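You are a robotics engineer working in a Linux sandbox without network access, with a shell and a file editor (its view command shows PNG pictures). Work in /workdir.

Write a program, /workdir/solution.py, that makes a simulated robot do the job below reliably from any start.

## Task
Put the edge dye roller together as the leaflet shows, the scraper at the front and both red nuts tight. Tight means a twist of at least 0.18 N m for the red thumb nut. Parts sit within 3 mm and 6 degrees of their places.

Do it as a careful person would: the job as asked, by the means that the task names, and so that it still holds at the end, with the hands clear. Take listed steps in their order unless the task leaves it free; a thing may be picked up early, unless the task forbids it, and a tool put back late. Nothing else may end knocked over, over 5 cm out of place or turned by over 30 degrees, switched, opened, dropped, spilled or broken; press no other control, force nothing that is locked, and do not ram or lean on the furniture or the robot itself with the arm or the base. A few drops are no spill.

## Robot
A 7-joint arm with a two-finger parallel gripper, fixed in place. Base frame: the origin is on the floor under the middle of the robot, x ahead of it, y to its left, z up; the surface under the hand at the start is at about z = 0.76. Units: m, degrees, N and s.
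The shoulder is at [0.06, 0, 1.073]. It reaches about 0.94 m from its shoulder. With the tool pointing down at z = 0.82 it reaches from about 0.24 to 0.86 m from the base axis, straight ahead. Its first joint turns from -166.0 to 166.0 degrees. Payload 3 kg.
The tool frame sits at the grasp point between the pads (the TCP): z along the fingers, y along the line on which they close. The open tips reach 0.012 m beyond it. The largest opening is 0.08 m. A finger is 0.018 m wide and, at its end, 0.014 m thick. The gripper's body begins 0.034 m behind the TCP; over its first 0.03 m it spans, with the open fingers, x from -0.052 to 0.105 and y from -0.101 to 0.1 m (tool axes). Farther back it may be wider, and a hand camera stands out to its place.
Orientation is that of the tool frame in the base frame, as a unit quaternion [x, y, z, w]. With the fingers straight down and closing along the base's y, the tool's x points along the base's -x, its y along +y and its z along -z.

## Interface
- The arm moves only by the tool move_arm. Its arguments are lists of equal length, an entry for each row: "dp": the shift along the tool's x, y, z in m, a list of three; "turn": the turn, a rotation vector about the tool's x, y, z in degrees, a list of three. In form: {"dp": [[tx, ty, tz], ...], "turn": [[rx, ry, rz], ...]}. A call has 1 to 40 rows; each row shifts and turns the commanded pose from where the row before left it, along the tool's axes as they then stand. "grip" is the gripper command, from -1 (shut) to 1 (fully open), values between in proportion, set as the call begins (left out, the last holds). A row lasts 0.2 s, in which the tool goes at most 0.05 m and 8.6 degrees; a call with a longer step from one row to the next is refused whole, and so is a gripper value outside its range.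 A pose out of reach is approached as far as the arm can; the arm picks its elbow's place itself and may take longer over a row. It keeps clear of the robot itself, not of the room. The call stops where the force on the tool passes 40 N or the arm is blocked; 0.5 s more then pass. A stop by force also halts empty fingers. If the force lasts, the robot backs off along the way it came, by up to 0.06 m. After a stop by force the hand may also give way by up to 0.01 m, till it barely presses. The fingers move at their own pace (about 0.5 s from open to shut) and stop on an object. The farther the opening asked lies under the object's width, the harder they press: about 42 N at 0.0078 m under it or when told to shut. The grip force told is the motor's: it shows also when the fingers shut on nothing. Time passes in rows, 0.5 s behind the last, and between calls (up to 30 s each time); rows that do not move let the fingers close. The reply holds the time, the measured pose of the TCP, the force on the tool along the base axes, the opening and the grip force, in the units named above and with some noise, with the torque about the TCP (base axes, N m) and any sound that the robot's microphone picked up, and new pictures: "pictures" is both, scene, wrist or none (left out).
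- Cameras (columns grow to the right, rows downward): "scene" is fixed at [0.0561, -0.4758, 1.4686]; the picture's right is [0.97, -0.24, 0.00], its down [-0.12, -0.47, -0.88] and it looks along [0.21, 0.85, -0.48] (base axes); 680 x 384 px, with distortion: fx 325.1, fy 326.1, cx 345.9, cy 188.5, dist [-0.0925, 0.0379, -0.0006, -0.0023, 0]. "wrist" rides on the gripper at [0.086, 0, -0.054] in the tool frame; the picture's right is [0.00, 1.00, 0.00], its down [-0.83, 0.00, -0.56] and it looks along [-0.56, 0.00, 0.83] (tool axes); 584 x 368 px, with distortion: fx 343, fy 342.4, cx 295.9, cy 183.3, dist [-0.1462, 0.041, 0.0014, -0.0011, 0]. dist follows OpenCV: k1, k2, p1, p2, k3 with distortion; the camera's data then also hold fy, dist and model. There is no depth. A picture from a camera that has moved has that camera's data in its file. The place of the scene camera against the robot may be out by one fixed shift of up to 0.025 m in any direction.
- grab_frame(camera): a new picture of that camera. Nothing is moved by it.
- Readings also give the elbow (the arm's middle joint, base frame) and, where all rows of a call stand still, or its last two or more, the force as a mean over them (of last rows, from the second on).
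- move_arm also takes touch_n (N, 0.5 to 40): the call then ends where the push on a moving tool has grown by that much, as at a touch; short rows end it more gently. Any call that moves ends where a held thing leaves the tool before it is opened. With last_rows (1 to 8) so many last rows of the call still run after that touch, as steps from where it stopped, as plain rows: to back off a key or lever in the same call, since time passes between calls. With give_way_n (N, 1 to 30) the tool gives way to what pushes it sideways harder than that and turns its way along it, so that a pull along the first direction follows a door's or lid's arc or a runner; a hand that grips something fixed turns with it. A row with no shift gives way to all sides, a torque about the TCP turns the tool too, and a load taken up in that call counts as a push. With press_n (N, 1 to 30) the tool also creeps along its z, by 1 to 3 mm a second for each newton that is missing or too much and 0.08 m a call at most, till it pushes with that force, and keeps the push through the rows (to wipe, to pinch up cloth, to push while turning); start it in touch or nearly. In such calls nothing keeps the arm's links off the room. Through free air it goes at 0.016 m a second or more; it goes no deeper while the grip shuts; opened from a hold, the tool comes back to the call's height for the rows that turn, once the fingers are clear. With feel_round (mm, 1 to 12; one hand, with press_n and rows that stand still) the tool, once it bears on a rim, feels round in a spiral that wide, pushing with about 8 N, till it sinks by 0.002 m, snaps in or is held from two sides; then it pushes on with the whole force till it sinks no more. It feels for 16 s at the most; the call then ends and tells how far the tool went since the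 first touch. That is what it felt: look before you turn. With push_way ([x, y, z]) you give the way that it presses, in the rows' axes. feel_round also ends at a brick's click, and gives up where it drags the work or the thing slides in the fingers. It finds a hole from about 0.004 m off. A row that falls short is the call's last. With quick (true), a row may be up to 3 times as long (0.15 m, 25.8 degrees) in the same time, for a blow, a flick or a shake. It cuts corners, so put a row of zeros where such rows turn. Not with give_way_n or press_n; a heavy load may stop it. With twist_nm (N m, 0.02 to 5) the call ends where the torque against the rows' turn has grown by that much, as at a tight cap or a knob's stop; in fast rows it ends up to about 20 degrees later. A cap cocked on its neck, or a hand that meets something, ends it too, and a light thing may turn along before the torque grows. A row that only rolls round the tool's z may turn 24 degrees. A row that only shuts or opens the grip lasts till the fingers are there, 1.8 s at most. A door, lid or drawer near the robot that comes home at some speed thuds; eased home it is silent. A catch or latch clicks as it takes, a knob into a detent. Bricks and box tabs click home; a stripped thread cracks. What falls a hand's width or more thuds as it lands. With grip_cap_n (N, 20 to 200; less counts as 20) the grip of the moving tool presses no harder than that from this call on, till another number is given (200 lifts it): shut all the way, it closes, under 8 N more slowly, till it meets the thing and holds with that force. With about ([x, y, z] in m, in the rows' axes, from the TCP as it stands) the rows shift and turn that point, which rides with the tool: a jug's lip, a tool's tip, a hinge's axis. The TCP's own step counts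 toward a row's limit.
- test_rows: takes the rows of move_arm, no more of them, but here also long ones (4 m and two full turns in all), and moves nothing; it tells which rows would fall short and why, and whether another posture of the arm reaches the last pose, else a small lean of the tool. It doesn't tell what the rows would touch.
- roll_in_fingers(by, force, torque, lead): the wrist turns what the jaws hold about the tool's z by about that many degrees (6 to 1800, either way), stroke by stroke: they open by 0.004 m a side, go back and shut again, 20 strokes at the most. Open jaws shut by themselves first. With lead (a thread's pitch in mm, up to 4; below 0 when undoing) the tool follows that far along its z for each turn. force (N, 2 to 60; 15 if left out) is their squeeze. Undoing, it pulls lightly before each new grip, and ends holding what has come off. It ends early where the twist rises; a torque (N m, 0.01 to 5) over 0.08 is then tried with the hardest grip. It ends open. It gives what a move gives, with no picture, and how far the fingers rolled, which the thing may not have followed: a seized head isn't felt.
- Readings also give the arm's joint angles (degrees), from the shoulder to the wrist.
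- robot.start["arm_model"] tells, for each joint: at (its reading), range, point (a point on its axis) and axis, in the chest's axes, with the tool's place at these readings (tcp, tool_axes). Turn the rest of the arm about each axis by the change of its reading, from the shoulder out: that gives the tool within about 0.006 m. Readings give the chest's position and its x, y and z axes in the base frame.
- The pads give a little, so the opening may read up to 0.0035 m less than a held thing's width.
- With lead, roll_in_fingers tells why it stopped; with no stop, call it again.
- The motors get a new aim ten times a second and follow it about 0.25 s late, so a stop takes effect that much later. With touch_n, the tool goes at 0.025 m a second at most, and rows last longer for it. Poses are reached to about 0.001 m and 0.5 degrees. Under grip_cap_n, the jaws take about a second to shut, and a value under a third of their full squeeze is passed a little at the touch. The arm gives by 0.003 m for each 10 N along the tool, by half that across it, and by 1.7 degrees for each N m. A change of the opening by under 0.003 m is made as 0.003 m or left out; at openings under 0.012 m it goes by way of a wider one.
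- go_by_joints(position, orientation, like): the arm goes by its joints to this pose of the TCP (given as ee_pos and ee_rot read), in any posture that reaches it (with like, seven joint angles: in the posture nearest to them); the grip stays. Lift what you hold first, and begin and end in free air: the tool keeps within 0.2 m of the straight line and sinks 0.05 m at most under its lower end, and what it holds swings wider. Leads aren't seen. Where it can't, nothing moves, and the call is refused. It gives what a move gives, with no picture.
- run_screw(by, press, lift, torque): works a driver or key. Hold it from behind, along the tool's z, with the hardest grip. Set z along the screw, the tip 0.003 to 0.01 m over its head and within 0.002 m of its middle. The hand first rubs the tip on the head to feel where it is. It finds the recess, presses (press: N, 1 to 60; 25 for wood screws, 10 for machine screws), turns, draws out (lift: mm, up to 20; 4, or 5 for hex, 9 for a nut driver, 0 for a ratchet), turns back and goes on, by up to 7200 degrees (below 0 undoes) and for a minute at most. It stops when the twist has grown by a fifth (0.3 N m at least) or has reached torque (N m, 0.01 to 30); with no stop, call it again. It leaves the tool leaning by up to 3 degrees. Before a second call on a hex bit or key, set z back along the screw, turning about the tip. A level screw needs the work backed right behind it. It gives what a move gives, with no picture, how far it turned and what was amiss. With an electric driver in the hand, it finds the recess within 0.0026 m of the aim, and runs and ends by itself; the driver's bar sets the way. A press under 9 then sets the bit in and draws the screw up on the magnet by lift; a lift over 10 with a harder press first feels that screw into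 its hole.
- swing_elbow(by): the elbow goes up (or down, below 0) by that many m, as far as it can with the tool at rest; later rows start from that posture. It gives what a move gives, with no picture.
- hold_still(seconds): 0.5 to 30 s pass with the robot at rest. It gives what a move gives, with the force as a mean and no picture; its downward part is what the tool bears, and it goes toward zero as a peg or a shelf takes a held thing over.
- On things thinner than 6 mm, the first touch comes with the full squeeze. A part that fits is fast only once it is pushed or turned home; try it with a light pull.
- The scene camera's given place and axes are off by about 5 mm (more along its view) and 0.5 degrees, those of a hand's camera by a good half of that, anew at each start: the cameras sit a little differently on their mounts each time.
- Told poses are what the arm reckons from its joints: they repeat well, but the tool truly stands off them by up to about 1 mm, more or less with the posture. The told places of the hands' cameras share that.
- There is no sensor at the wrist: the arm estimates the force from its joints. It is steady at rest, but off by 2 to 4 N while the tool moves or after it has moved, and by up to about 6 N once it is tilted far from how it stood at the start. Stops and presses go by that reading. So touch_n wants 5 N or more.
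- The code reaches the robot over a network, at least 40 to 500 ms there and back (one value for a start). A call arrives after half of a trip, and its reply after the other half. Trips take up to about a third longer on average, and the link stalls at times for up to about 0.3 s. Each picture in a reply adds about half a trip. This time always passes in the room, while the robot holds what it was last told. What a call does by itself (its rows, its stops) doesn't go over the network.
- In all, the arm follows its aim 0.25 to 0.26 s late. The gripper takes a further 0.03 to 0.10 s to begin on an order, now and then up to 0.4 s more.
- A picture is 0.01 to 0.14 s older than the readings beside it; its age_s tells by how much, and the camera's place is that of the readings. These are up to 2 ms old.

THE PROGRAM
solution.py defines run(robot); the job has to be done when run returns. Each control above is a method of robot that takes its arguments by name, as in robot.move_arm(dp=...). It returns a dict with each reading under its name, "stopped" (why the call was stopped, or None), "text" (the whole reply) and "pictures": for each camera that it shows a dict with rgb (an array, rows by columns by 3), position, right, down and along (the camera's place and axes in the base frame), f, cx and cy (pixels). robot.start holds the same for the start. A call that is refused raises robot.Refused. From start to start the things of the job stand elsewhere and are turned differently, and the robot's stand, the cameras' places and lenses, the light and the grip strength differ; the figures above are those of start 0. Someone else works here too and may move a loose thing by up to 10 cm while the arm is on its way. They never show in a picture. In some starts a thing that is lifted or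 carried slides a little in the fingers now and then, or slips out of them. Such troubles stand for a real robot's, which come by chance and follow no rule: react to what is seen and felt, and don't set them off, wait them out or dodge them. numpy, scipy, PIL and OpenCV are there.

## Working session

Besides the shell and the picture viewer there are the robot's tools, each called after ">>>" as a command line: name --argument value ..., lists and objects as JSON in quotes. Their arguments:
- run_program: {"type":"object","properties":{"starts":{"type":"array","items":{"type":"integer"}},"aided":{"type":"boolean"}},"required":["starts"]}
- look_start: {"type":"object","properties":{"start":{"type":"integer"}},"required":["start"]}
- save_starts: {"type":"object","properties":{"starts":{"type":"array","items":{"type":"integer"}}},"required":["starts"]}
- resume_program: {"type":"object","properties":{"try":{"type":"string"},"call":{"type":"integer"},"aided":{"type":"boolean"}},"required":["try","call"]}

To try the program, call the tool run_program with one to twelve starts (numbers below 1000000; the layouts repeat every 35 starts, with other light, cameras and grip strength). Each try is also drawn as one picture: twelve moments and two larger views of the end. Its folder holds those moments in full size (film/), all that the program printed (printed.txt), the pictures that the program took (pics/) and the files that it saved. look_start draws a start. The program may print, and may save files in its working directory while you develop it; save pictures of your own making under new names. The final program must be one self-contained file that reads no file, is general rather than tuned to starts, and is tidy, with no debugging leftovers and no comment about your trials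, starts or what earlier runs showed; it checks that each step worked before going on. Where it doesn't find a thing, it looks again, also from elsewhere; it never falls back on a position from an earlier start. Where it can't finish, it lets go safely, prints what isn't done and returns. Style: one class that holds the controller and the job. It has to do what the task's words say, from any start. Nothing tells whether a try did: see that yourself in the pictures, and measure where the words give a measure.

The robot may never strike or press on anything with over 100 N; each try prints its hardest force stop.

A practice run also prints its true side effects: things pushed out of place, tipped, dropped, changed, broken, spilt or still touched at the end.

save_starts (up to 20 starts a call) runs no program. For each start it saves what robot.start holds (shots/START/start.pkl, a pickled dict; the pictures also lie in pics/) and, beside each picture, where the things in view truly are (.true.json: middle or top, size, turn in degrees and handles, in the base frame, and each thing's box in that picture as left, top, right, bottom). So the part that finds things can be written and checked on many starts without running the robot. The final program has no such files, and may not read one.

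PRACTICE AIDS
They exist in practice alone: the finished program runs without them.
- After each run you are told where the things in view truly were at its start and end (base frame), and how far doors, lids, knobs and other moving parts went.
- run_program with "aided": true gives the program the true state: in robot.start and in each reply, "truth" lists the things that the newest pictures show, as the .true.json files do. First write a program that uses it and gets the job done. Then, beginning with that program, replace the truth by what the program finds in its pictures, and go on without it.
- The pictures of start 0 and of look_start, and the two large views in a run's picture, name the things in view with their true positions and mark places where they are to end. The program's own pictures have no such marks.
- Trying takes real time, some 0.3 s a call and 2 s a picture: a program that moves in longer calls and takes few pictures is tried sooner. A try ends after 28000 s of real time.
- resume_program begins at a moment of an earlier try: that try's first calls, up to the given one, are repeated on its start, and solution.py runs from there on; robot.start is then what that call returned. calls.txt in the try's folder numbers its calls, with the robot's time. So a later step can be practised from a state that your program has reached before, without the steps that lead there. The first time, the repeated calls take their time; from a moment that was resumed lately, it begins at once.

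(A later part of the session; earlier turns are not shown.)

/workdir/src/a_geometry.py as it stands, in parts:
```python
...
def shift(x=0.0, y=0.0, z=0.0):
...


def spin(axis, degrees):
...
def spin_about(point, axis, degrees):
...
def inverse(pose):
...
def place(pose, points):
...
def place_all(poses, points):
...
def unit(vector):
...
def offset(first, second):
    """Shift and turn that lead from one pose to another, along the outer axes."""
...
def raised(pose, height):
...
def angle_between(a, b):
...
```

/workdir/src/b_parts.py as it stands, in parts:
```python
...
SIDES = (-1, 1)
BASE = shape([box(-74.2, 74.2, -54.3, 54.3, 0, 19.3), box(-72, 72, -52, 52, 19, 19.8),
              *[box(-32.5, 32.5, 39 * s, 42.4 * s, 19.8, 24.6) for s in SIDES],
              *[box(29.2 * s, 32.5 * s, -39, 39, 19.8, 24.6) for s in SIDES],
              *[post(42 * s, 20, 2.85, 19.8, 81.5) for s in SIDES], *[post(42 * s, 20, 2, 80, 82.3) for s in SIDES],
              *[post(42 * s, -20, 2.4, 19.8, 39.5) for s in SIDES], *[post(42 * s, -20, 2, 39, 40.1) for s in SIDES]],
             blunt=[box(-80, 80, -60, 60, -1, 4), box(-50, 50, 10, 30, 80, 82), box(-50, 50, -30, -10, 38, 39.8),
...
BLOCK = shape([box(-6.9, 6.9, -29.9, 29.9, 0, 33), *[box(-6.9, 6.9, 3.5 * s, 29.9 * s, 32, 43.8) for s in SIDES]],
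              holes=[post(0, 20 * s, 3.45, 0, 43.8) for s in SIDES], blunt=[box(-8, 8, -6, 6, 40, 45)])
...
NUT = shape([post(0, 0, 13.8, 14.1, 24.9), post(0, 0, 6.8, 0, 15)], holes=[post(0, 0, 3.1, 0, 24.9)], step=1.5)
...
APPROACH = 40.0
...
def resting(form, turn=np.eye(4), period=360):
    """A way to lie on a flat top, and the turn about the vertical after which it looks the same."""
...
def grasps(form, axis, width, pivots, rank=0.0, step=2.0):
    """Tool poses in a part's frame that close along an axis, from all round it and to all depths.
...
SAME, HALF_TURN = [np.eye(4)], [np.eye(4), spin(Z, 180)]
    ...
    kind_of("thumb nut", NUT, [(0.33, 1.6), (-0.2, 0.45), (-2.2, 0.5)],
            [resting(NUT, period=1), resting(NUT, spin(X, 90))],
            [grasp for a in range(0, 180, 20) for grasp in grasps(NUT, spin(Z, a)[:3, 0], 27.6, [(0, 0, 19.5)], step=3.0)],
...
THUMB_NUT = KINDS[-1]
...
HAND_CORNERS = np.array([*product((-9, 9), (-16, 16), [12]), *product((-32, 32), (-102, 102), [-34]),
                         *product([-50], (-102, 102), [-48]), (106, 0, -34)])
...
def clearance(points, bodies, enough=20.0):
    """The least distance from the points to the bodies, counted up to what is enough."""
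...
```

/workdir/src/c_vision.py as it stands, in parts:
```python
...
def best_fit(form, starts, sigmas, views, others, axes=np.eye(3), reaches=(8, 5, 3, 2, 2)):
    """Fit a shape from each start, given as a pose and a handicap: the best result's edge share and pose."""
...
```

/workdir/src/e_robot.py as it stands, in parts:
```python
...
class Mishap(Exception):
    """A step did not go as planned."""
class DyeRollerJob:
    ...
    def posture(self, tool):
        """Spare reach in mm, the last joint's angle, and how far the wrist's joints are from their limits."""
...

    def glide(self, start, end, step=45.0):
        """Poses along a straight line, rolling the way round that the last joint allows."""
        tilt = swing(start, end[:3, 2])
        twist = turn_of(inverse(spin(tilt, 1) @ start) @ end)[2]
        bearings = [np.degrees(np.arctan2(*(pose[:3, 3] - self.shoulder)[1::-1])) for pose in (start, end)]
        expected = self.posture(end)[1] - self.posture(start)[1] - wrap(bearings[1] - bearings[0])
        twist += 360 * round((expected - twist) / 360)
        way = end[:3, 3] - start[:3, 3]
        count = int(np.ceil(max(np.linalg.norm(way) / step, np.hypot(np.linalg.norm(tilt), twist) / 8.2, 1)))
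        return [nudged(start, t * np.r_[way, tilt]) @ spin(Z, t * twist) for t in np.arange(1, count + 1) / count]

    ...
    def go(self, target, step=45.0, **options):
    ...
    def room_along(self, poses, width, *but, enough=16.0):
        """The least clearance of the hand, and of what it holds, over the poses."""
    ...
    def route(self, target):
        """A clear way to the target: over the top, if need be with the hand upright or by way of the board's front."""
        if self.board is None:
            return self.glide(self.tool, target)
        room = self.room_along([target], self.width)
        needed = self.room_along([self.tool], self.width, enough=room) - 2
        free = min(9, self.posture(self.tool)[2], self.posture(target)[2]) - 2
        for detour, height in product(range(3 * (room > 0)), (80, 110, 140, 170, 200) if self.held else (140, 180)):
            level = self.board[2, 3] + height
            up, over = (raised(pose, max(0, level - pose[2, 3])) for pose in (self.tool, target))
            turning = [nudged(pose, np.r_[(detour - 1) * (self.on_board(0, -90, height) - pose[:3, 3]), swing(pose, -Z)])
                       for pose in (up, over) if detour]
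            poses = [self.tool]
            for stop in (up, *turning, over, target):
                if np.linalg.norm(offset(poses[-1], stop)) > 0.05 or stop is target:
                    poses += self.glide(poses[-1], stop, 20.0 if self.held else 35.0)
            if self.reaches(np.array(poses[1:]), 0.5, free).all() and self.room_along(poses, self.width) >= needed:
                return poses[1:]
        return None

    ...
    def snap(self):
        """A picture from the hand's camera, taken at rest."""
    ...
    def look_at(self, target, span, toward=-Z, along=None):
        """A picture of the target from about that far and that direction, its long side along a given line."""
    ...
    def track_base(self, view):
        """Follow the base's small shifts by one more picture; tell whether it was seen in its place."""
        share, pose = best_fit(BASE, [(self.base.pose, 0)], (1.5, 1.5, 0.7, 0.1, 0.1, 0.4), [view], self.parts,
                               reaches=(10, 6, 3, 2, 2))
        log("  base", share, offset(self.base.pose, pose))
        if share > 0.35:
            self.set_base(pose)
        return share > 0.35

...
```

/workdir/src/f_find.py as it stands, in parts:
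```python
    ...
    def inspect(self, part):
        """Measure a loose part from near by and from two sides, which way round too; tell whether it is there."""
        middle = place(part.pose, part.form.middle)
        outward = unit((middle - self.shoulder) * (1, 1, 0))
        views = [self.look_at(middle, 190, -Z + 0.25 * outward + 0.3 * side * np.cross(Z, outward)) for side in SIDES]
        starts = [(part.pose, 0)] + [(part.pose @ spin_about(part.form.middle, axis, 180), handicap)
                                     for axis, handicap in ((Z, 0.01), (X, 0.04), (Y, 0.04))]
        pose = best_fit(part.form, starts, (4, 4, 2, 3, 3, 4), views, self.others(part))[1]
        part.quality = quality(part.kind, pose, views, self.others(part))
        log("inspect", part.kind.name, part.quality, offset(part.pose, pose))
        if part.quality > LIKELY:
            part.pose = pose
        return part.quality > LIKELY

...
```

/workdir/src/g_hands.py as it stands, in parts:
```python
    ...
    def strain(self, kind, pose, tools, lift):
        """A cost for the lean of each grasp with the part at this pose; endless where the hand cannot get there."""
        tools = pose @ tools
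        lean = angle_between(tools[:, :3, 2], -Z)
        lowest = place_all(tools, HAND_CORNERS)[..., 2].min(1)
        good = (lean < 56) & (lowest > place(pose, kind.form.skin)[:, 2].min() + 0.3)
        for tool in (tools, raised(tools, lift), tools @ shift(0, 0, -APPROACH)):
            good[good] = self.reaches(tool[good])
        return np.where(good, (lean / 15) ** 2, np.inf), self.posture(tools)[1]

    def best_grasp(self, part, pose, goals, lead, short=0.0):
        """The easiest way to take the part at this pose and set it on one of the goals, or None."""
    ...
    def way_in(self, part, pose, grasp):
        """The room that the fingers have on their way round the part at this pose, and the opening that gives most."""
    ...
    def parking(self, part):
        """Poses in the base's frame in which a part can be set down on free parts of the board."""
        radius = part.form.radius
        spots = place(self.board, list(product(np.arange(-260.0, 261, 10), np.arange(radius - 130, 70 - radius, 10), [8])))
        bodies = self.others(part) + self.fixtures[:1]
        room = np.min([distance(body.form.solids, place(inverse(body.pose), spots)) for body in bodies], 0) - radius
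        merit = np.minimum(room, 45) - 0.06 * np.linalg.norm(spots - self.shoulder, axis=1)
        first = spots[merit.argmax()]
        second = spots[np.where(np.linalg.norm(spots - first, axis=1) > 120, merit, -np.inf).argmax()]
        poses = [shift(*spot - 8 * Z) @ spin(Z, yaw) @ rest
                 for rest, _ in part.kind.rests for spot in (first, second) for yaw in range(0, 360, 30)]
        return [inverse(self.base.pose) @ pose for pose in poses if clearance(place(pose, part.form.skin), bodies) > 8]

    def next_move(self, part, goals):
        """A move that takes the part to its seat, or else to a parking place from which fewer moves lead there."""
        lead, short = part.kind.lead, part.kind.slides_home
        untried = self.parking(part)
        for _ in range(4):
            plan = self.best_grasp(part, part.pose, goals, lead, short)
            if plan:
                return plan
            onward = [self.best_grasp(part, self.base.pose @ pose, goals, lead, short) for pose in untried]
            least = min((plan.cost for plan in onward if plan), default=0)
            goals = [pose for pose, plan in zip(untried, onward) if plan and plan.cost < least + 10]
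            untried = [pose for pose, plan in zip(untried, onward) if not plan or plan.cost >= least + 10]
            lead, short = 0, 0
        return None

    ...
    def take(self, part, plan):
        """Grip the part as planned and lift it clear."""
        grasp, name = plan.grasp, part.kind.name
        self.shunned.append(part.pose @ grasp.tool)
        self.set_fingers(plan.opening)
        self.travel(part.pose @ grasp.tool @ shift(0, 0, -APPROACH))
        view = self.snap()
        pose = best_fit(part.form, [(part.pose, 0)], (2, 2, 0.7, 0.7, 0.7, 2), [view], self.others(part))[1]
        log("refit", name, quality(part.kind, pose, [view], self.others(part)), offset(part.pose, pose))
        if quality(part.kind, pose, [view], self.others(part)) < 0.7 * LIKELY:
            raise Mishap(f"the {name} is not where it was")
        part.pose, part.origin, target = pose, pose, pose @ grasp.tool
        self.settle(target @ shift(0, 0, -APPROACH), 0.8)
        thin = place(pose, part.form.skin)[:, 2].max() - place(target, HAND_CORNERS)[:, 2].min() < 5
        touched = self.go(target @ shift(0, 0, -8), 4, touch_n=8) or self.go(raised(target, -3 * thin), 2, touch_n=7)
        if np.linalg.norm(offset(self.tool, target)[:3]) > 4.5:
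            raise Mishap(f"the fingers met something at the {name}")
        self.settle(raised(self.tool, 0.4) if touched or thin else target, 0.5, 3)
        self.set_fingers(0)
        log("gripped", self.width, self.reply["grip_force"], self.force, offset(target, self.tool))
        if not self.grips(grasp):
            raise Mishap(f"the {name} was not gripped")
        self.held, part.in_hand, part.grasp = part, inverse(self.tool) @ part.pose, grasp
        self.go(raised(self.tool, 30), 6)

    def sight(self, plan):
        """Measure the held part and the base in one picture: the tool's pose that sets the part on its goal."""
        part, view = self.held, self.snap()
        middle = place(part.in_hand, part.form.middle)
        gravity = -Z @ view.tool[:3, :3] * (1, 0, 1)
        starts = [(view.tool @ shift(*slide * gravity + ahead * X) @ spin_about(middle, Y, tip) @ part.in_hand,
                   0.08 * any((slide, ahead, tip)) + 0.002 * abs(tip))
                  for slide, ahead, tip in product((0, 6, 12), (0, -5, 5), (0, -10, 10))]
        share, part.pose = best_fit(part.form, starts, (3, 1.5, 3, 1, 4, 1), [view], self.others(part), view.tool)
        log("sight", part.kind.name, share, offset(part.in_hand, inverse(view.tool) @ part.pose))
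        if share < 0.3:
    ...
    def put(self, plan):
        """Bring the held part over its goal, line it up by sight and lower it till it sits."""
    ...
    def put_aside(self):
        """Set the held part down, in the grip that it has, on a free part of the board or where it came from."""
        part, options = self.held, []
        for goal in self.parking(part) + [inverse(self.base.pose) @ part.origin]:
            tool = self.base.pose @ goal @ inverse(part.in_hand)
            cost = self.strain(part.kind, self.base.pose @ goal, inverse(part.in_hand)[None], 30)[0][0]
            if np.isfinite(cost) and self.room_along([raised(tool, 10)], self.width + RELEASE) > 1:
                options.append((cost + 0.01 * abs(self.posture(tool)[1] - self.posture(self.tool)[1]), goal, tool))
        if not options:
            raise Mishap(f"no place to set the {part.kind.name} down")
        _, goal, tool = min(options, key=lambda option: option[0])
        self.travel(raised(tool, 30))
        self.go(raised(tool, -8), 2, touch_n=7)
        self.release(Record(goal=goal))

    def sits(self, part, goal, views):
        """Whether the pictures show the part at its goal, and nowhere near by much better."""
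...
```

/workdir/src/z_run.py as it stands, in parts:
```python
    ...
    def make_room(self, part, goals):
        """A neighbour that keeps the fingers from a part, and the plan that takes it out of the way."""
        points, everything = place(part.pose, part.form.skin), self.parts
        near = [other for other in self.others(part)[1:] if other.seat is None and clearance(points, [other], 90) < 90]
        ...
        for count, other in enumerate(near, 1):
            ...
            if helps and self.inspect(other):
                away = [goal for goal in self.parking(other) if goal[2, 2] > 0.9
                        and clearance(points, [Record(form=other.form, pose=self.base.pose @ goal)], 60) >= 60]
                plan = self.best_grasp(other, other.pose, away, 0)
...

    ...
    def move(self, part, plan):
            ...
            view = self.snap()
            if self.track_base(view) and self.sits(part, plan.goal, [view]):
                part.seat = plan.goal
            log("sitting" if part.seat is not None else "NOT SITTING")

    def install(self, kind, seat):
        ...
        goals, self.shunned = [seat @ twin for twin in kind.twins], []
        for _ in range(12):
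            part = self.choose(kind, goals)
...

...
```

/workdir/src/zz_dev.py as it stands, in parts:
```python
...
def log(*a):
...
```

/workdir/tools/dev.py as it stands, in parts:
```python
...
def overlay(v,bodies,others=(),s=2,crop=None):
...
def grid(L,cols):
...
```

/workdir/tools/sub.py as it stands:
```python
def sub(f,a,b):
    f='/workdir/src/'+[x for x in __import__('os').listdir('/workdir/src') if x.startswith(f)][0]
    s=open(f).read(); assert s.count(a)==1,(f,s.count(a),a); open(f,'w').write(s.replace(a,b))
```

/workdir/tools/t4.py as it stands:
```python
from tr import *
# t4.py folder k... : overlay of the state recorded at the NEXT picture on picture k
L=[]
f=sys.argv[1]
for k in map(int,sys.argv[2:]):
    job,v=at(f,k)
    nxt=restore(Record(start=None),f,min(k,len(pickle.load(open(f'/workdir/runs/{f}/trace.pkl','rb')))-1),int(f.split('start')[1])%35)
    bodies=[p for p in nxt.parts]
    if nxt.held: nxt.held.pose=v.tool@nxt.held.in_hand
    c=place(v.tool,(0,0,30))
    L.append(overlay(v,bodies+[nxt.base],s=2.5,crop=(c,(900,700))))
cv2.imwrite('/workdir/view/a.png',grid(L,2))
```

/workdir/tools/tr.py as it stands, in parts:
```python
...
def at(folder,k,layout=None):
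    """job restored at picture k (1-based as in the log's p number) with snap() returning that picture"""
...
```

```bash
cd /workdir && awk -F'[c ]' '$2>=84 && $2<=112' runs/023_start8/log.txt | cut -c1-200; echo;  awk -F'[c ]' '$2>=360 && $2<=398' runs/023_start8/log.txt | cut -c1-250; echo; tail -8 runs/023_start5/log.txt | cut -c1-200; cd tools; python - <<'E'
from tr import *
job,v=at('023_start3',39); L=[]
others=job.parts; job.held.pose=v.tool@job.held.in_hand
for reaches in ((3,2,2),(10,6,3,2,2)):
    sh,pose=best_fit(BASE,[(job.base.pose,0)],(1.5,1.5,.7,.1,.1,.4),[v],others,reaches=reaches); print(sh,offset(job.base.pose,pose))
    L.append(overlay(v,[Record(form=BASE,pose=pose)],others,s=1.5))
cv2.imwrite('/workdir/view/a.png',grid(L,2))
E
```

```text
[c87 p30] gripped 59.8 36.2 [-0.2  0.1  1.8] [-0.1   0.17 -0.48 -0.07 -0.03  0.03]
[c90 p31] sight bearing block 0.7 [ 0.54  0.14  0.07  0.01 -0.13  0.14]
[c90 p31]   base 0.48 [-2.55  2.02  0.16 -0.09  0.1  -0.23]
[c90 p31]   off [ 3.54 -1.73 83.33  0.12  0.2  -0.14]
[c93 p32] sight bearing block 0.7 [-0.01 -0.03 -0.    0.    0.01  0.02]
[c93 p32]   base 0.48 [-0.6   0.89  0.11 -0.05  0.03  0.08]
[c93 p32]   off [ 1.15 -0.56 77.65  0.03  0.03 -0.13]
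[c95 p33] sight bearing block 0.7 [ 0.02 -0.03 -0.    0.04  0.    0.08]
[c95 p33]   base 0.5 [-0.01 -0.32 -0.3  -0.05  0.04 -0.  ]
[c95 p33]   off [-0.72  0.15 71.26  0.05 -0.01 -0.2 ]
[c97 p34] sight bearing block 0.7 [-0.01 -0.02  0.02 -0.03  0.03 -0.05]
[c97 p34]   base 0.49 [-0.04  0.15 -0.04 -0.04  0.03 -0.03]
[c97 p34]   off [ 0.07 -0.49 64.8   0.02  0.   -0.12]
[c98 p34]    stopped: stopped in row 5: the force on the tool changed by as much as was asked; the commanded pose now lies on the ro [-0.5 -0.1  1.7]
[c98 p34]   lowered [ 0.27 -0.3  61.6   0.08 -0.38  0.4 ] [-0.5 -0.1  1.7]
[c99 p34]    stopped: stopped in row 2: it sank and bears again, or is held from two sides; the commanded pose is now the measured o [-0.7  0.7 -0.2]
[c100 p35] sight bearing block 0.58 [-0.3  -0.07  0.02  0.13 -0.35  0.25]
[c100 p35]   base 0.47 [0.12 0.34 0.33 0.01 0.01 0.  ]
[c100 p35]   off [ 1.99 -2.72 -0.53  0.27 -0.02  0.12]
[c100 p35]   lowered [ 1.98 -2.9  -0.53  0.27 -0.02  0.12] [-0.9  0.9 -0.2]
[c103 p36]   base 0.54 [-0.14 -0.51 -0.43 -0.03  0.01  0.01]
[c103 p36] sits bearing block 0.16 0.68 [ 0.1  -0.23 -0.08  0.21  0.18 -0.31] [ 2.29 -2.1  -0.34  0.78  0.14  0.17]
[c103 p36] NOT SITTING
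[c107 p38] inspect bearing block 0.67 [ 0.79 -1.    0.85 -1.07 -0.15  0.17]
[c107 p38] plan bearing block 13.57 78 [   6.18    0.     35.02 -177.78   -0.     28.16] [-42.   0.  20.   0.   0. 180.]
[c110 p39] refit bearing block 0.71 [ 0.36 -0.19 -0.57  0.28  0.03 -0.28]

[c366 p99] inspect thumb nut 0.73 [-0.95  1.53  0.45 -0.36  1.16  1.41]
[c366 p99] plan thumb nut 14.45 45.6 [ -0.61   0.11  21.4   14.12 161.44  -2.24] [42. 20. 74.  0.  0. 20.]
[c369 p100] refit thumb nut 0.68 [ 0.09 -0.36  0.1   0.54 -0.02 -0.02]
[c374 p100] gripped 27.0 36.3 [0.  1.5 0.8] [-0.4   0.16 -0.07  0.24 -0.23 -0.05]
[c376 p100]    stopped: stopped in row 12: the held thing left the tool; the commanded pose is now the measured one [-1.1 -1.  -1. ]
[c376 p100] MISHAP the thumb nut slipped out of the fingers
[c380 p101]   base 0.62 [ 0.29  0.23  1.09  0.   -0.03  0.1 ]
[c384 p103] inspect thumb nut 0.04 [ 1.54 -0.47 -1.08  1.09 -1.9   0.02]
[c394 p108] inspect thumb nut 0.59 [  3.32   2.57  -4.53   7.48 -12.93  -1.85]
[c394 p108]    [('thumb', [152, 15, 8, 15, 97, 134], 0.59)]
[c394 p108]    [('thumb', [152, 15, 8, 15, 97, 134], 0.59)]
[c398 p110] inspect thumb nut 0.69 [ 2.    1.03 -2.14  3.48 -6.61  0.46]
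[c398 p110] NO GRASP thumb nut
[c398 p110] MISHAP no way to grip the thumb nut

[c69 p26]   base 0.54 [ 0.03 -0.01 -0.08 -0.   -0.05 -0.02]
[c69 p26]   off [ 5.16  1.13 10.19 -0.36 -4.72  0.16]
[c70 p26]    stopped: stopped in row 6: the force on the tool changed by as much as was asked; the commanded pose now lies on the ro [ 1.4 -1.  -0.9]
[c70 p26]   lowered [ 1.9   1.37  4.67 -0.18 -1.28 -0.07] [ 1.4 -1.  -0.9]
[c73 p27]   base 0.54 [ 0.04 -0.16  0.11 -0.01  0.01 -0.01]
[c73 p27] sits scraper 0.6 0.62 [-0.42  0.09 -0.15 -0.27 -0.47  0.34] [-0.82 -0.12 -0.34 -0.63  0.27  0.21]
[c73 p27] sitting
[c73 p27] MISHAP no place to look from
0.5856171228649378 [ 0.23  0.1   0.04 -0.03 -0.02  0.05]
0.4208291945507976 [-2.09  2.5   0.22 -0.07  0.06 -0.11]
```

View /workdir/view/a.png

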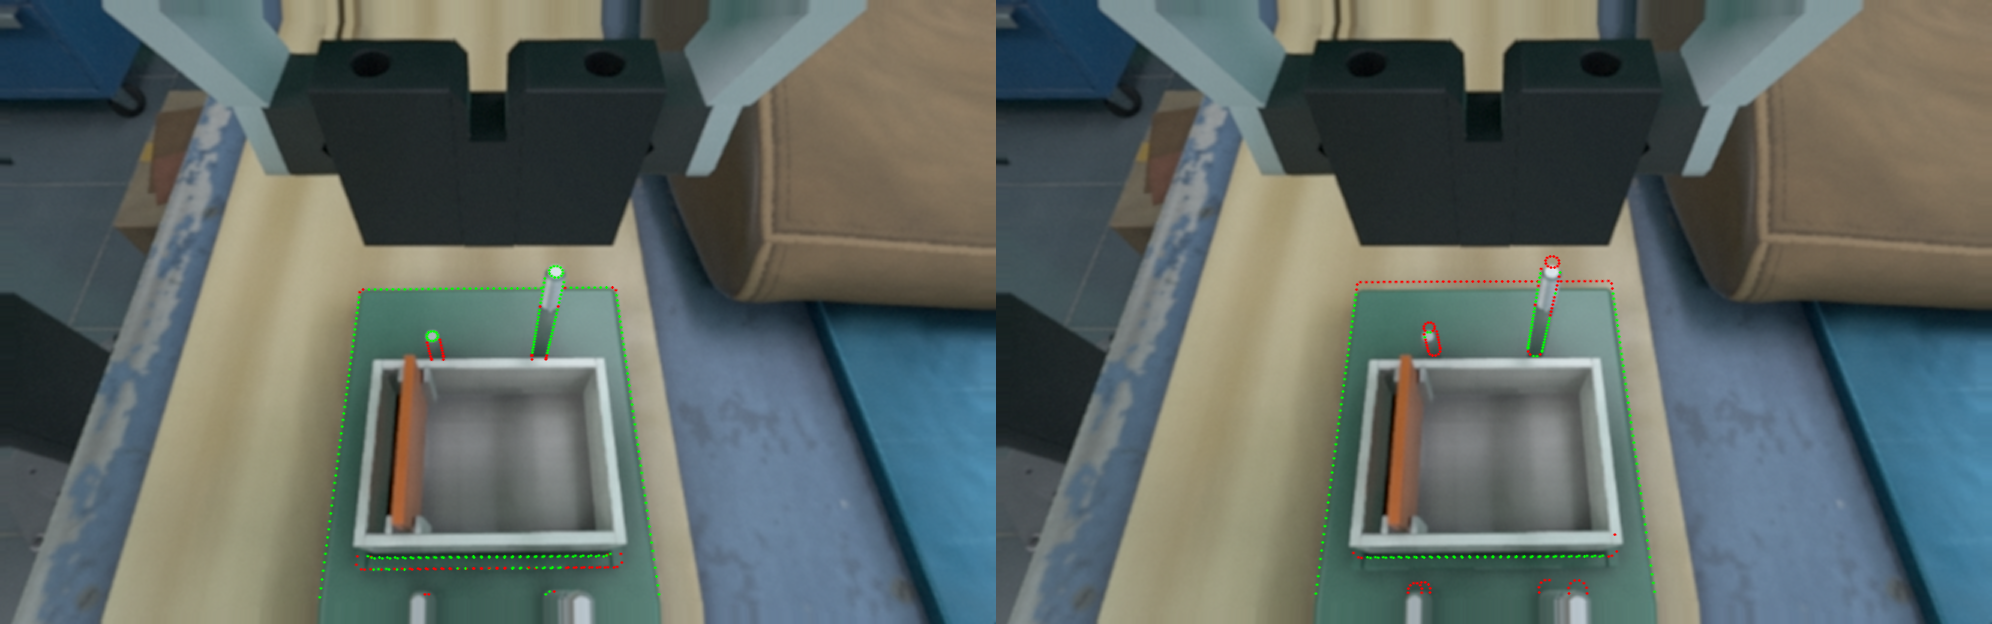

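```bash
cd /workdir && awk -F'[c ]' '$2>=56 && $2<=70' runs/023_start5/log.txt | cut -c1-200; cd tools; export OMP_NUM_THREADS=1 OPENBLAS_NUM_THREADS=1; python - <<'E'
from tr import *
job,v=at('023_start5',27)
job.parts[1].seat=np.eye(4)
print(job.width,job.posture(job.tool),job.room_along([job.tool],job.width),[job.posture(raised(job.tool,h)) for h in (20,40,60,80)], offset(job.board,job.tool))
job,v=at('023_start3',60)
part=[p for p in job.parts if p.kind.name.startswith('bear') and p.seat is None][0]; kind=part.kind
print(offset(np.eye(4),inverse(job.board)@part.pose))
c,roll=job.strain(kind,part.pose,kind.tools,50)
ok=np.flatnonzero(np.isfinite(c)); print(len(ok))
R=[(c[k]+kind.costs[k],job.way_in(part,part.pose,kind.grasps[k]),angle_between((part.pose@kind.tools[k])[:3,2],-Z),kind.grasps[k].width,kind.tools[k][:3,3]) for k in ok]
R.sort(key=lambda r:-r[1][0])
for r in R[:5]: print(r)
P=job.parking(part); print(len(P))
E
python t4.py 023_start5 25 26
```

```text
[c57 p21] gripped 47.0 41.0 [-0.2 -0.8  0.5] [-0.32  0.36  0.69  0.13  0.14  0.16]
[c60 p22] sight scraper 0.66 [ 0.51  0.37  0.19  0.02 -0.13  0.06]
[c60 p22]   base 0.56 [-0.13  0.19  0.07  0.01 -0.04  0.06]
[c60 p22]   off [ 0.14  0.14 48.71 -0.18 -0.29  0.02]
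[c63 p23] sight scraper 0.65 [ 0.3   0.06 -0.24  0.08 -0.07  0.11]
[c63 p23]   base 0.55 [ 0.03 -0.1  -0.05  0.01 -0.04  0.01]
[c63 p23]   off [-0.22  0.34 41.08  0.08 -0.04 -0.09]
[c65 p24] sight scraper 0.65 [-0.32 -0.05  0.25  0.08  0.05  0.1 ]
[c65 p24]   base 0.56 [-0.02  0.1   0.    0.   -0.04 -0.03]
[c65 p24]   off [ 0.01  0.33 35.2  -0.03 -0.   -0.17]
[c67 p25] sight scraper 0.66 [-0.2  -0.02  0.17 -0.15  0.2  -0.12]
[c67 p25]   base 0.52 [-0.05 -0.08 -0.09  0.01 -0.04  0.08]
[c67 p25]   off [ 0.36 -0.88 29.01  0.13  0.19 -0.14]
[c69 p26] sight scraper 0.55 [-5.06  1.09  0.87  0.17 -4.67  0.23]
[c69 p26]   base 0.54 [ 0.03 -0.01 -0.08 -0.   -0.05 -0.02]
[c69 p26]   off [ 5.16  1.13 10.19 -0.36 -4.72  0.16]
[c70 p26]    stopped: stopped in row 6: the force on the tool changed by as much as was asked; the commanded pose now lies on the ro [ 1.4 -1.  -0.9]
[c70 p26]   lowered [ 1.9   1.37  4.67 -0.18 -1.28 -0.07] [ 1.4 -1.  -0.9]
56.2 (np.float64(1.0772738882932344), np.float64(-9.309353737069443), np.float64(81.83841481704131)) 16.0 [(np.float64(0.1677325804511156), np.float64(-9.380054888469516), np.float64(79.83873943400299)), (np.float64(-1.2960347309484632), np.float64(-9.437702166166872), np.float64(77.12379916822351)), (np.float64(-3.310715338008322), np.float64(-9.471269526094972), np.float64(75.54436820453661)), (np.float64(-5.871526575760527), np.float64(-9.50473202044509), np.float64(73.97490565705911))] [ -18.94   -0.71  106.45 -120.91 -122.86   10.51]
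[-321.95    3.93   -1.89 -122.05   11.47  121.53]
473
(np.float64(65.76031570469698), (np.float64(7.228804480461122), 62), np.float64(5.870595429739346), 44, array([-18.9 ,   1.99,  21.9 ]))
(np.float64(65.76031570469698), (np.float64(7.228804480461122), 62), np.float64(5.870595429739346), 44, array([-18.9 ,   1.99,  21.9 ]))
(np.float64(65.77470696870834), (np.float64(7.167638013559781), 62), np.float64(6.140189337653369), 44, array([-18.9 ,  -1.99,  21.9 ]))
(np.float64(74.75584416898937), (np.float64(7.163730477625791), 62), np.float64(11.867778174613317), 44, array([-19.56,   4.16,  21.9 ]))
(np.float64(74.75584416898937), (np.float64(7.163730477625791), 62), np.float64(11.867778174613317), 44, array([-19.56,   4.16,  21.9 ]))
48
```

View /workdir/view/a.png

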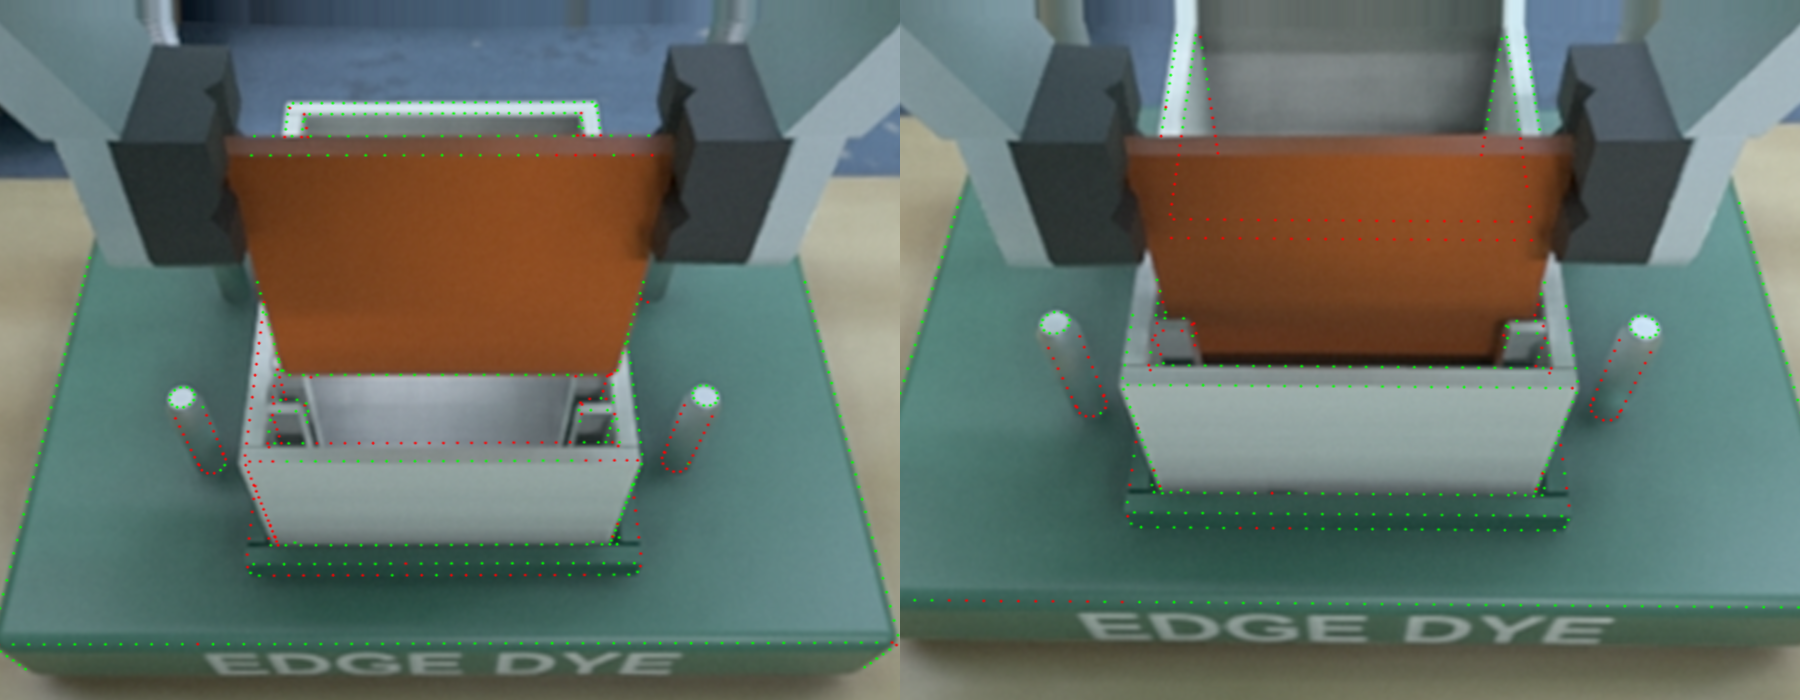

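```bash
cd /workdir/tools; export OMP_NUM_THREADS=1 OPENBLAS_NUM_THREADS=1; python - <<'E'
from tr import *
L=[]
job=at('023_start8',111)[0]
old=at('023_start8',110)[0]
job=at('023_start8',115)[0]
nut=job.parts[-1]; print(inverse(job.board)@nut.pose)
for k in (105,107,108,110,114,115):
    v=at('023_start8',k)[1]
    L.append(overlay(v,[nut],job.others(nut),s=4,crop=(place(nut.pose,NUT.middle),(500,400))))
cv2.imwrite('/workdir/view/a.png',grid(L,3))
E
```

```text
[[ -0.96  -0.12   0.26 152.26]
 [  0.28  -0.42   0.86  16.87]
 [  0.     0.9    0.43   6.3 ]
 [  0.     0.     0.     1.  ]]
```

View /workdir/view/a.png

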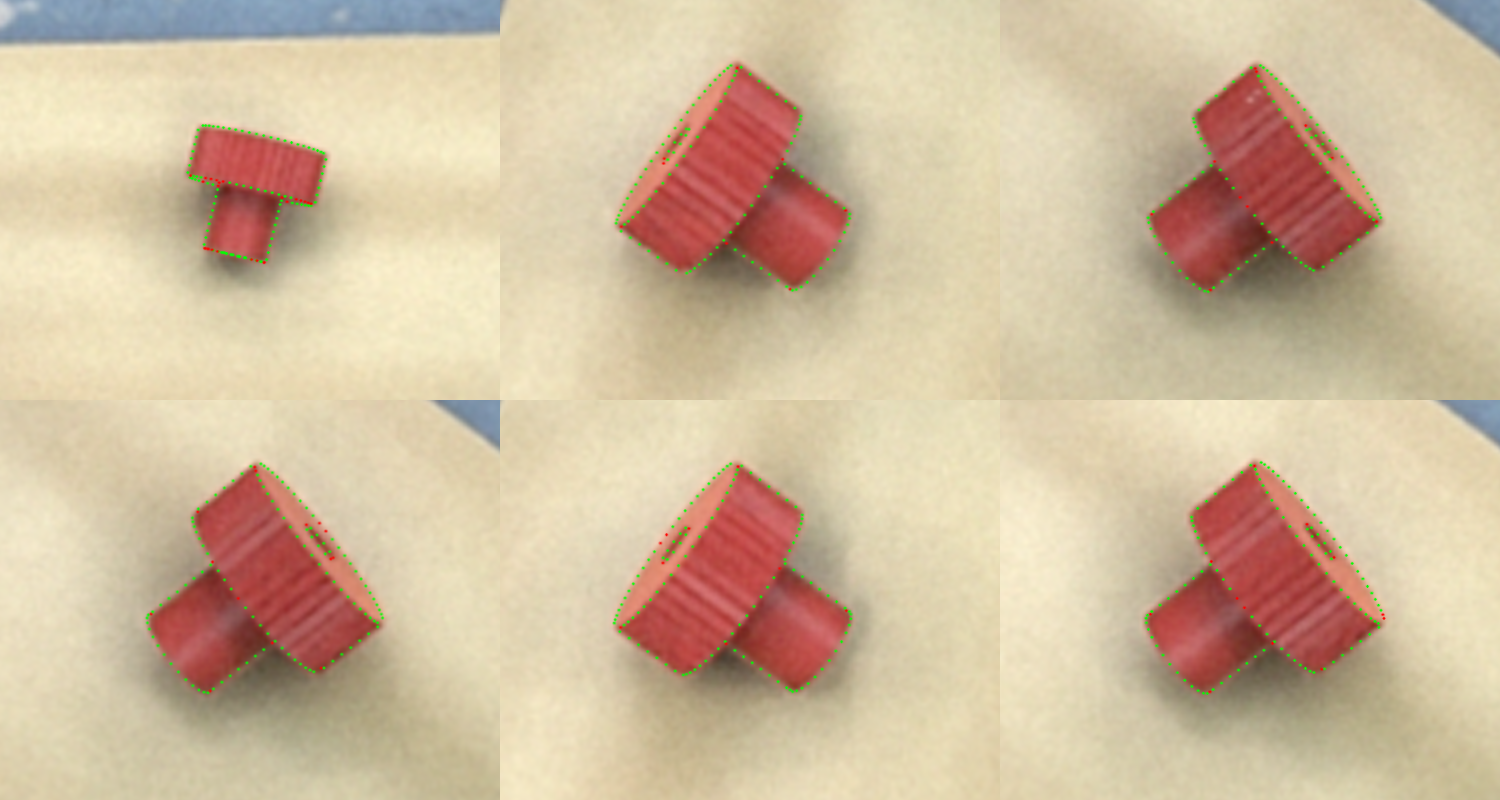

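```bash
cd /workdir/tools && python - <<'E'
from sub import sub
sub('e_','''        share, pose = best_fit(BASE, [(self.base.pose, 0)], (1.5, 1.5, 0.7, 0.1, 0.1, 0.4), [view], self.parts,
                               reaches=(10, 6, 3, 2, 2))
''','''        starts = [(self.base.pose @ shift(x, y), 0.03 * any((x, y))) for x, y in product((0, -2.5, 2.5), repeat=2)]
        share, pose = best_fit(BASE, starts, (1.5, 1.5, 0.7, 0.1, 0.1, 0.5), [view], self.parts, reaches=(4, 3, 2, 2))
''')
sub('e_','''            up, over = (raised(pose, max(0, level - pose[2, 3])) for pose in (self.tool, target))
''','''            up, over = (self.drawn_in(raised(pose, max(0, level - pose[2, 3]))) for pose in (self.tool, target))
''')
sub('e_','''    def glide(self''','''    def drawn_in(self, tool):
        """The pose, brought as much nearer as the arm's length asks."""
        return shift(*1.1 * min(0, self.posture(tool)[0] - 2) * unit((tool[:3, 3] - self.shoulder) * (1, 1, 0))) @ tool

    def glide(self''')
sub('e_','''self.reaches(np.array(poses[1:]), 0.5, free).all()''','''self.reaches(np.array(poses[1:]), -1, free).all()''')
sub('e_','(80, 110, 140, 170, 200) if self.held','(60, 85, 110, 140, 170, 200) if self.held')
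sub('b_','[resting(NUT, period=1), resting(NUT, spin(X, 90))]','[resting(NUT, spin(X, tip), 360 if tip % 180 else 1) for tip in (0, 64, 180, 90)]')
sub('g_','''        tools = pose @ tools
        lean = angle_between(tools[:, :3, 2], -Z)
        lowest = place_all(tools, HAND_CORNERS)[..., 2].min(1)
        good = (lean < 56) & (lowest > place(pose, kind.form.skin)[:, 2].min() + 0.3)
        for tool in (tools, raised(tools, lift), tools @ shift(0, 0, -APPROACH)):
            good[good] = self.reaches(tool[good])
        return np.where(good, (lean / 15) ** 2, np.inf), self.posture(tools)[1]
''','''        lean = np.degrees(np.arccos(np.clip(-tools[:, :3, 2] @ pose[2, :3], -1, 1)))
        good, roll = lean < 56, np.zeros(len(tools))
        good[good] = place_all(pose @ tools[good], HAND_CORNERS)[..., 2].min(1) > (kind.form.skin @ pose[2, :3]).min() + pose[2, 3] + 0.3
        for above, back in ((0, APPROACH), (lift, 0), (0, 0)):
            good[good] = self.reaches(raised(pose, above) @ tools[good] @ shift(0, 0, -back))
        roll[good] = self.posture(pose @ tools[good])[1]
        return np.where(good, (lean / 15) ** 2, np.inf), roll
''')
sub('g_','''for rest, _ in part.kind.rests for spot in (first, second) for yaw in range(0, 360, 30)]''','''for rest, period in part.kind.rests for spot in (first, second) for yaw in range(0, period, 30)]''')
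sub('g_','''            goals = [pose for pose, plan in zip(untried, onward) if plan and plan.cost < least + 10]
''','''            goals = [pose @ twin for pose, plan in zip(untried, onward) if plan and plan.cost < least + 10
                     for twin in part.kind.twins]
''')
sub('z_','''                away = [goal for goal in self.parking(other) if goal[2, 2] > 0.9
''','''                away = [goal @ twin for goal in self.parking(other) for twin in other.kind.twins if goal[2, 2] > 0.9
''')
sub('g_','''        for goal in self.parking(part) + [inverse(self.base.pose) @ part.origin]:
''','''        goals = [goal @ twin for goal in self.parking(part) for twin in part.kind.twins]
        for goal in goals + [inverse(self.base.pose) @ part.origin]:
''')
sub('f_','''        pose = best_fit(part.form, starts, (4, 4, 2, 3, 3, 4), views, self.others(part))[1]
''','''        pose = best_fit(part.form, starts, (4, 4, 3, 5, 5, 5), views, self.others(part))[1]
        pose = best_fit(part.form, [(pose, 0)], (3, 3, 3, 4, 4, 4), views, self.others(part), reaches=(4, 3, 2, 2))[1]
        if part.kind is THUMB_NUT:
            pose = pose @ spin(Z, np.degrees(np.arctan2(-pose[2, 0], pose[2, 1])))
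''')
sub('g_','''        self.go(raised(self.tool, 30), 6)

    def sight(self, plan):
        """Measure the held part and the base in one picture: the tool's pose that sets the part on its goal."""
        part, view = self.held, self.snap()
        middle = place(part.in_hand, part.form.middle)
        gravity = -Z @ view.tool[:3, :3] * (1, 0, 1)
        starts = [(view.tool @ shift(*slide * gravity + ahead * X) @ spin_about(middle, Y, tip) @ part.in_hand,
                   0.08 * any((slide, ahead, tip)) + 0.002 * abs(tip))
                  for slide, ahead, tip in product((0, 6, 12), (0, -5, 5), (0, -10, 10))]
        share, part.pose = best_fit(part.form, starts, (3, 1.5, 3, 1, 4, 1), [view], self.others(part), view.tool)
''','''        lifts = [raised(self.tool, height) for height in (30, 45, 60, 75)]
        self.go(next((tool for tool in lifts if self.room_along([tool], self.width) > 3), lifts[0]), 6)

    def sight(self, plan):
        """Measure the held part and the base in one picture: the tool's pose that sets the part on its goal.

        In free air the part may have slid down or tipped in the fingers; among the others, only been pushed up."""
        part, view = self.held, self.snap()
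        middle = place(part.in_hand, part.form.middle)
        gravity = -Z @ view.tool[:3, :3] * (1, 0, 1)
        if (view.tool @ part.in_hand - self.base.pose @ plan.goal)[2, 3] > plan.lead + 1:
            moves, sigmas, reaches = product((0, 6, 12), (0, -5, 5), (0, -10, 10)), (3, 1.5, 3, 1, 4, 1), (8, 5, 3, 2, 2)
        else:
            moves, sigmas, reaches = product((0, -4, -8), [0], [0]), (0.4, 0.4, 1, 0.5, 1, 0.5), (4, 3, 2, 2)
        starts = [(view.tool @ shift(*slide * gravity + ahead * X) @ spin_about(middle, Y, tip) @ part.in_hand,
                   0.06 * any((slide, ahead, tip)) + 0.002 * abs(tip)) for slide, ahead, tip in moves]
        share, part.pose = best_fit(part.form, starts, sigmas, [view], self.others(part), view.tool, reaches)
''')
sub('z_','''            if self.track_base(view) and self.sits(part, plan.goal, [view]):
                part.seat = plan.goal
            log("sitting" if part.seat is not None else "NOT SITTING")
''','''            if not (self.track_base(view) and self.sits(part, plan.goal, [view])):
                raise Mishap(f"the {part.kind.name} does not sit")
            part.seat = plan.goal
''')
sub('z_','for _ in range(12):','for _ in range(10):')
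E
export OMP_NUM_THREADS=1 OPENBLAS_NUM_THREADS=1; cat > t10.py <<'E'
from tr import *
import time,dev
dev.log=lambda *a:None
def chain(job,part,seat):
    goals=[seat@t for t in part.kind.twins]
    for _ in range(5):
        t=time.time(); plan=job.next_move(part,goals)
        if plan is None: print('  none',round(time.time()-t)); return
        a=part.pose@plan.grasp.tool; b=job.base.pose@plan.goal@plan.grasp.tool
        print('  ',plan.final,'w',plan.grasp.width,'c%.0f'%plan.cost,'lean %d/%d'%(angle_between(a[:3,2],-Z),angle_between(b[:3,2],-Z)),offset(np.eye(4),plan.goal),round(time.time()-t),flush=True)
        part.pose=job.base.pose@plan.goal
        if plan.final: return
if __name__=='__main__':
    job=at('023_start8',115)[0]; nut=job.parts[-1]; chain(job,nut,THUMB_NUT.seats[1])
    nut.pose=job.board@shift(150,20,0)@THUMB_NUT.rests[2][0]; chain(job,nut,THUMB_NUT.seats[1])
    job,v=at('023_start3',60)
    part=[p for p in job.parts if p.kind.name.startswith('bear') and p.seat is None][0]; chain(job,part,part.kind.seats[1])
    job,v=at('023_start5',27); job.travel=lambda *a:print('ok'); job.look_at(place(job.parts[2].pose,BLOCK.middle),190)
    job,v=at('023_start5',19); p=job.parts[1]; print(p.kind.name)
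    for yaw in (0,50,100):
        p.pose=job.board@shift(-150,-60,0)@spin(Z,yaw)@p.kind.rests[1][0]; chain(job,p,p.kind.seats[0])
E
python t10.py
```

```text
   False w 27.6 c13 lean 4/3 [-185.36  -46.      5.55   11.91  -88.26 -141.25] 11
   True w 27.6 c27 lean 9/54 [  42.   20.   74.   -0.   -0. -100.] 0
  none 33
  none 8
ok
scraper
  none 25
  none 25
  none 25
```

```bash
cd /workdir/tools; export OMP_NUM_THREADS=1 OPENBLAS_NUM_THREADS=1; cat > t11.py <<'E'
from t10 import *
def why(job,part,pose,goals,lead):
    kind=part.kind
    c,_=job.strain(kind,pose,kind.tools,50); u=np.flatnonzero(np.isfinite(c))
    tab=np.array([job.strain(kind,job.base.pose@g,kind.tools[u],lead+16)[0]+c[u]+kind.costs[u] for g in goals])
    idx=np.argwhere(np.isfinite(tab)); print(' usable',len(u),'pairs',len(idx))
    idx=sorted(idx,key=lambda i:tab[tuple(i)])
    for g,k in idx[::max(1,len(idx)//5)]:
        gr=kind.grasps[u[k]]; put=job.base.pose@goals[g]@gr.tool
        print('    c%.0f w%d'%(tab[g,k],gr.width),gr.tool[:3,3],'lean %d/%d'%(angle_between((pose@gr.tool)[:3,2],-Z),angle_between(put[:3,2],-Z)),job.way_in(part,pose,gr),job.room_along([put,raised(put,lead),put@shift(0,0,-20)],gr.width+8,part))
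job,v=at('023_start3',60)
part=[p for p in job.parts if p.kind.name.startswith('bear') and p.seat is None][0]
P=job.parking(part); up=[p for p in P if p[2,2]>.9]; fl=[p for p in P if p[2,2]<.1]
print(len(up),len(fl),[p[:2,3] for p in up])
G=[part.kind.seats[1]@t for t in part.kind.twins]
print([ (lambda q: q and round(q.cost))(job.best_grasp(part,job.base.pose@p,G,62)) for p in P])
print([ (lambda q: q and round(q.cost))(job.best_grasp(part,job.base.pose@p,[u@t for u in up for t in HALF_TURN],0)) for p in fl])
why(job,part,part.pose,[u@t for u in fl for t in HALF_TURN],0)
why(job,part,job.base.pose@fl[0],[u@t for u in up for t in HALF_TURN],0)
job,v=at('023_start5',19); part=job.parts[1]
P=job.parking(part); up=[p for p in P if p[2,2]>.9]; fl=[p for p in P if p[2,2]<.1]
G=[part.kind.seats[0]@t for t in part.kind.twins]
for p in fl[::4]: why(job,part,job.base.pose@p,G,26)
E
python t11.py
```

```text
12 24 [array([-154.27,  -59.43]), array([-154.27,  -59.43]), array([-154.27,  -59.43]), array([-154.27,  -59.43]), array([-154.27,  -59.43]), array([-154.27,  -59.43]), array([-208.18,   50.09]), array([-208.18,   50.09]), array([-208.18,   50.09]), array([-208.18,   50.09]), array([-208.18,   50.09]), array([-208.18,   50.09])]
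[8, 8, 9, 9, 8, 8, 8, 8, 9, 9, 8, 8, None, None, None, None, None, None, None, None, None, None, None, None, None, None, None, None, None, None, None, None, None, None, None, None]
[None, None, None, None, None, None, None, None, None, None, None, None, None, None, None, None, None, None, None, None, None, None, None, None]
 usable 473 pairs 8349
    c11 w60 [-6.  0. 16.] lean 0/0 (0, 0) 3.8999999999999773
    c18 w44 [-9.95  1.05 21.9 ] lean 5/5 (0, 0) 6.97020003985449
    c22 w44 [-12.93  -1.36  21.9 ] lean 6/5 (np.float64(1.2042829157870756), 56) 9.953765725959329
    c28 w60 [-15.59   0.    39.  ] lean 30/29 (0, 0) -4.106345997433959
    c35 w60 [-10.58   0.    15.44] lean 53/54 (0, 0) 0.8841852123580338
    c75 w44 [-19.56  -4.16  21.9 ] lean 12/12 (np.float64(7.074025766715018), 62) 3.0667963334570914
 usable 452 pairs 48
    c30 w60 [-8.23  0.   41.33] lean 53/36 (0, 0) -8.123299347255102
    c30 w60 [-8.23  0.   41.33] lean 53/36 (0, 0) 9.527578986995309
    c33 w60 [-9.4   0.   42.94] lean 53/36 (0, 0) -17.026475530127072
    c35 w60 [-10.58   0.    44.56] lean 53/36 (0, 0) 1.429927318385516
    c38 w60 [-11.76   0.    46.18] lean 53/36 (0, 0) -7.971479399345117
    c38 w60 [-11.76   0.    46.18] lean 53/36 (0, 0) 14.381680953244995
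 usable 52 pairs 0
 usable 37 pairs 0
 usable 131 pairs 0
```

```bash
cd /workdir/tools && python - <<'E'
from sub import sub
sub('g_','''        good[good] = place_all(pose @ tools[good], HAND_CORNERS)[..., 2].min(1) > (kind.form.skin @ pose[2, :3]).min() + pose[2, 3] + 0.3
''','''        lowest = place(pose, kind.form.skin)[:, 2].min()
        for corners, floor in ((TIP_CORNERS, lowest), (PALM_CORNERS, min(lowest, self.board[2, 3]) + 1)):
            good[good] = place_all(pose @ tools[good], corners)[..., 2].min(1) > floor + 0.3
''')
sub('b_','''

HAND_CORNERS = np.array([*product((-9, 9), (-16, 16), [12]), *product((-32, 32), (-102, 102), [-34]),
                         *product([-50], (-102, 102), [-48]), (106, 0, -34)])
''','''TIP_CORNERS = np.array([*product((-9, 9), (-16, 16), [12])])
PALM_CORNERS = np.array([*product((-32, 32), (-102, 102), [-34]), *product([-50], (-102, 102), [-48]), (106, 0, -34)])
''')
sub('g_','place(target, HAND_CORNERS)','place(target, TIP_CORNERS)')
sub('g_','''    def parking(self, part):
        """Poses in the base's frame in which a part can be set down on free parts of the board."""
''','''    def parking(self, part, rests):
        """Poses in the base's frame in which a part can be set down in these ways on free parts of the board."""
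''')
sub('g_','''        first = spots[merit.argmax()]
        second = spots[np.where(np.linalg.norm(spots - first, axis=1) > 120, merit, -np.inf).argmax()]
        poses = [shift(*spot - 8 * Z) @ spin(Z, yaw) @ rest
                 for rest, period in part.kind.rests for spot in (first, second) for yaw in range(0, period, 30)]
''','''        poses = []
        for _ in range(4):
            spot = spots[merit.argmax()]
            merit[np.linalg.norm(spots - spot, axis=1) < 80] = -np.inf
            poses += [shift(*spot - 8 * Z) @ spin(Z, yaw) @ rest for rest, period in rests for yaw in range(0, period, 30)]
''')
sub('g_','untried = self.parking(part)','untried = self.parking(part, part.kind.rests)')
sub('g_','for goal in self.parking(part) for','for goal in self.parking(part, part.kind.rests) for')
sub('z_','''                away = [goal @ twin for goal in self.parking(other) for twin in other.kind.twins if goal[2, 2] > 0.9
                        and clearance(points, [Record(form=other.form, pose=self.base.pose @ goal)], 60) >= 60]
''','''                away = [goal @ twin for goal in self.parking(other, other.kind.rests[:1]) for twin in other.kind.twins
                        if clearance(points, [Record(form=other.form, pose=self.base.pose @ goal)], 60) >= 60]
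''')
sub('z_','''        raise Mishap(f"no way to grip the {part.kind.name}")

''','''        return None

    def topple(self, part):
        """The plan that tips a part over, when it lies in a way from which the hand cannot right it."""
        turn = shift(*-part.pose[:3, 3]) @ part.pose
        tipped = [resting(part.form, turn @ spin(axis, 72 * side)) for axis in (X, Y) for side in SIDES]
        plan = self.best_grasp(part, part.pose, self.parking(part, tipped), 0)
        if plan is None:
            raise Mishap(f"no way to grip the {part.kind.name}")
        return plan

''')
sub('z_','''part, plan = self.make_room(part, goals)''','''part, plan = self.make_room(part, goals) or (part, self.topple(part))''')
E
export OMP_NUM_THREADS=1 OPENBLAS_NUM_THREADS=1; sed -i "s/        if plan is None: print('  none',round(time.time()-t)); return/        if plan is None: print('  none',round(time.time()-t)); plan=job.topple(part); plan.final=1/" t10.py; python t10.py
```

```text
   False w 27.6 c13 lean 4/3 [-164.99  -85.82    5.55   11.91  -88.26 -141.25] 34
   True w 27.6 c21 lean 33/30 [  42.   20.   74.   -0.   -0. -100.] 0
  none 139
   1 w 27.6 c42 lean 24/48 [-109.43 -114.49   20.14 -145.37   -0.67 -105.62] 140
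  none 32Traceback (most recent call last):
  File "/workdir/tools/t10.py", line 17, in <module>
    part=[p for p in job.parts if p.kind.name.startswith('bear') and p.seat is None][0]; chain(job,part,part.kind.seats[1])
                                                                                         ~~~~~^^^^^^^^^^^^^^^^^^^^^^^^^^^^^
  File "/workdir/tools/t10.py", line 8, in chain
    if plan is None: print('  none',round(time.time()-t)); plan=job.topple(part); plan.final=1
                                                                ~~~~~~~~~~^^^^^^
  File "all", line 1355, in topple
dev.Mishap: no way to grip the bearing block
```

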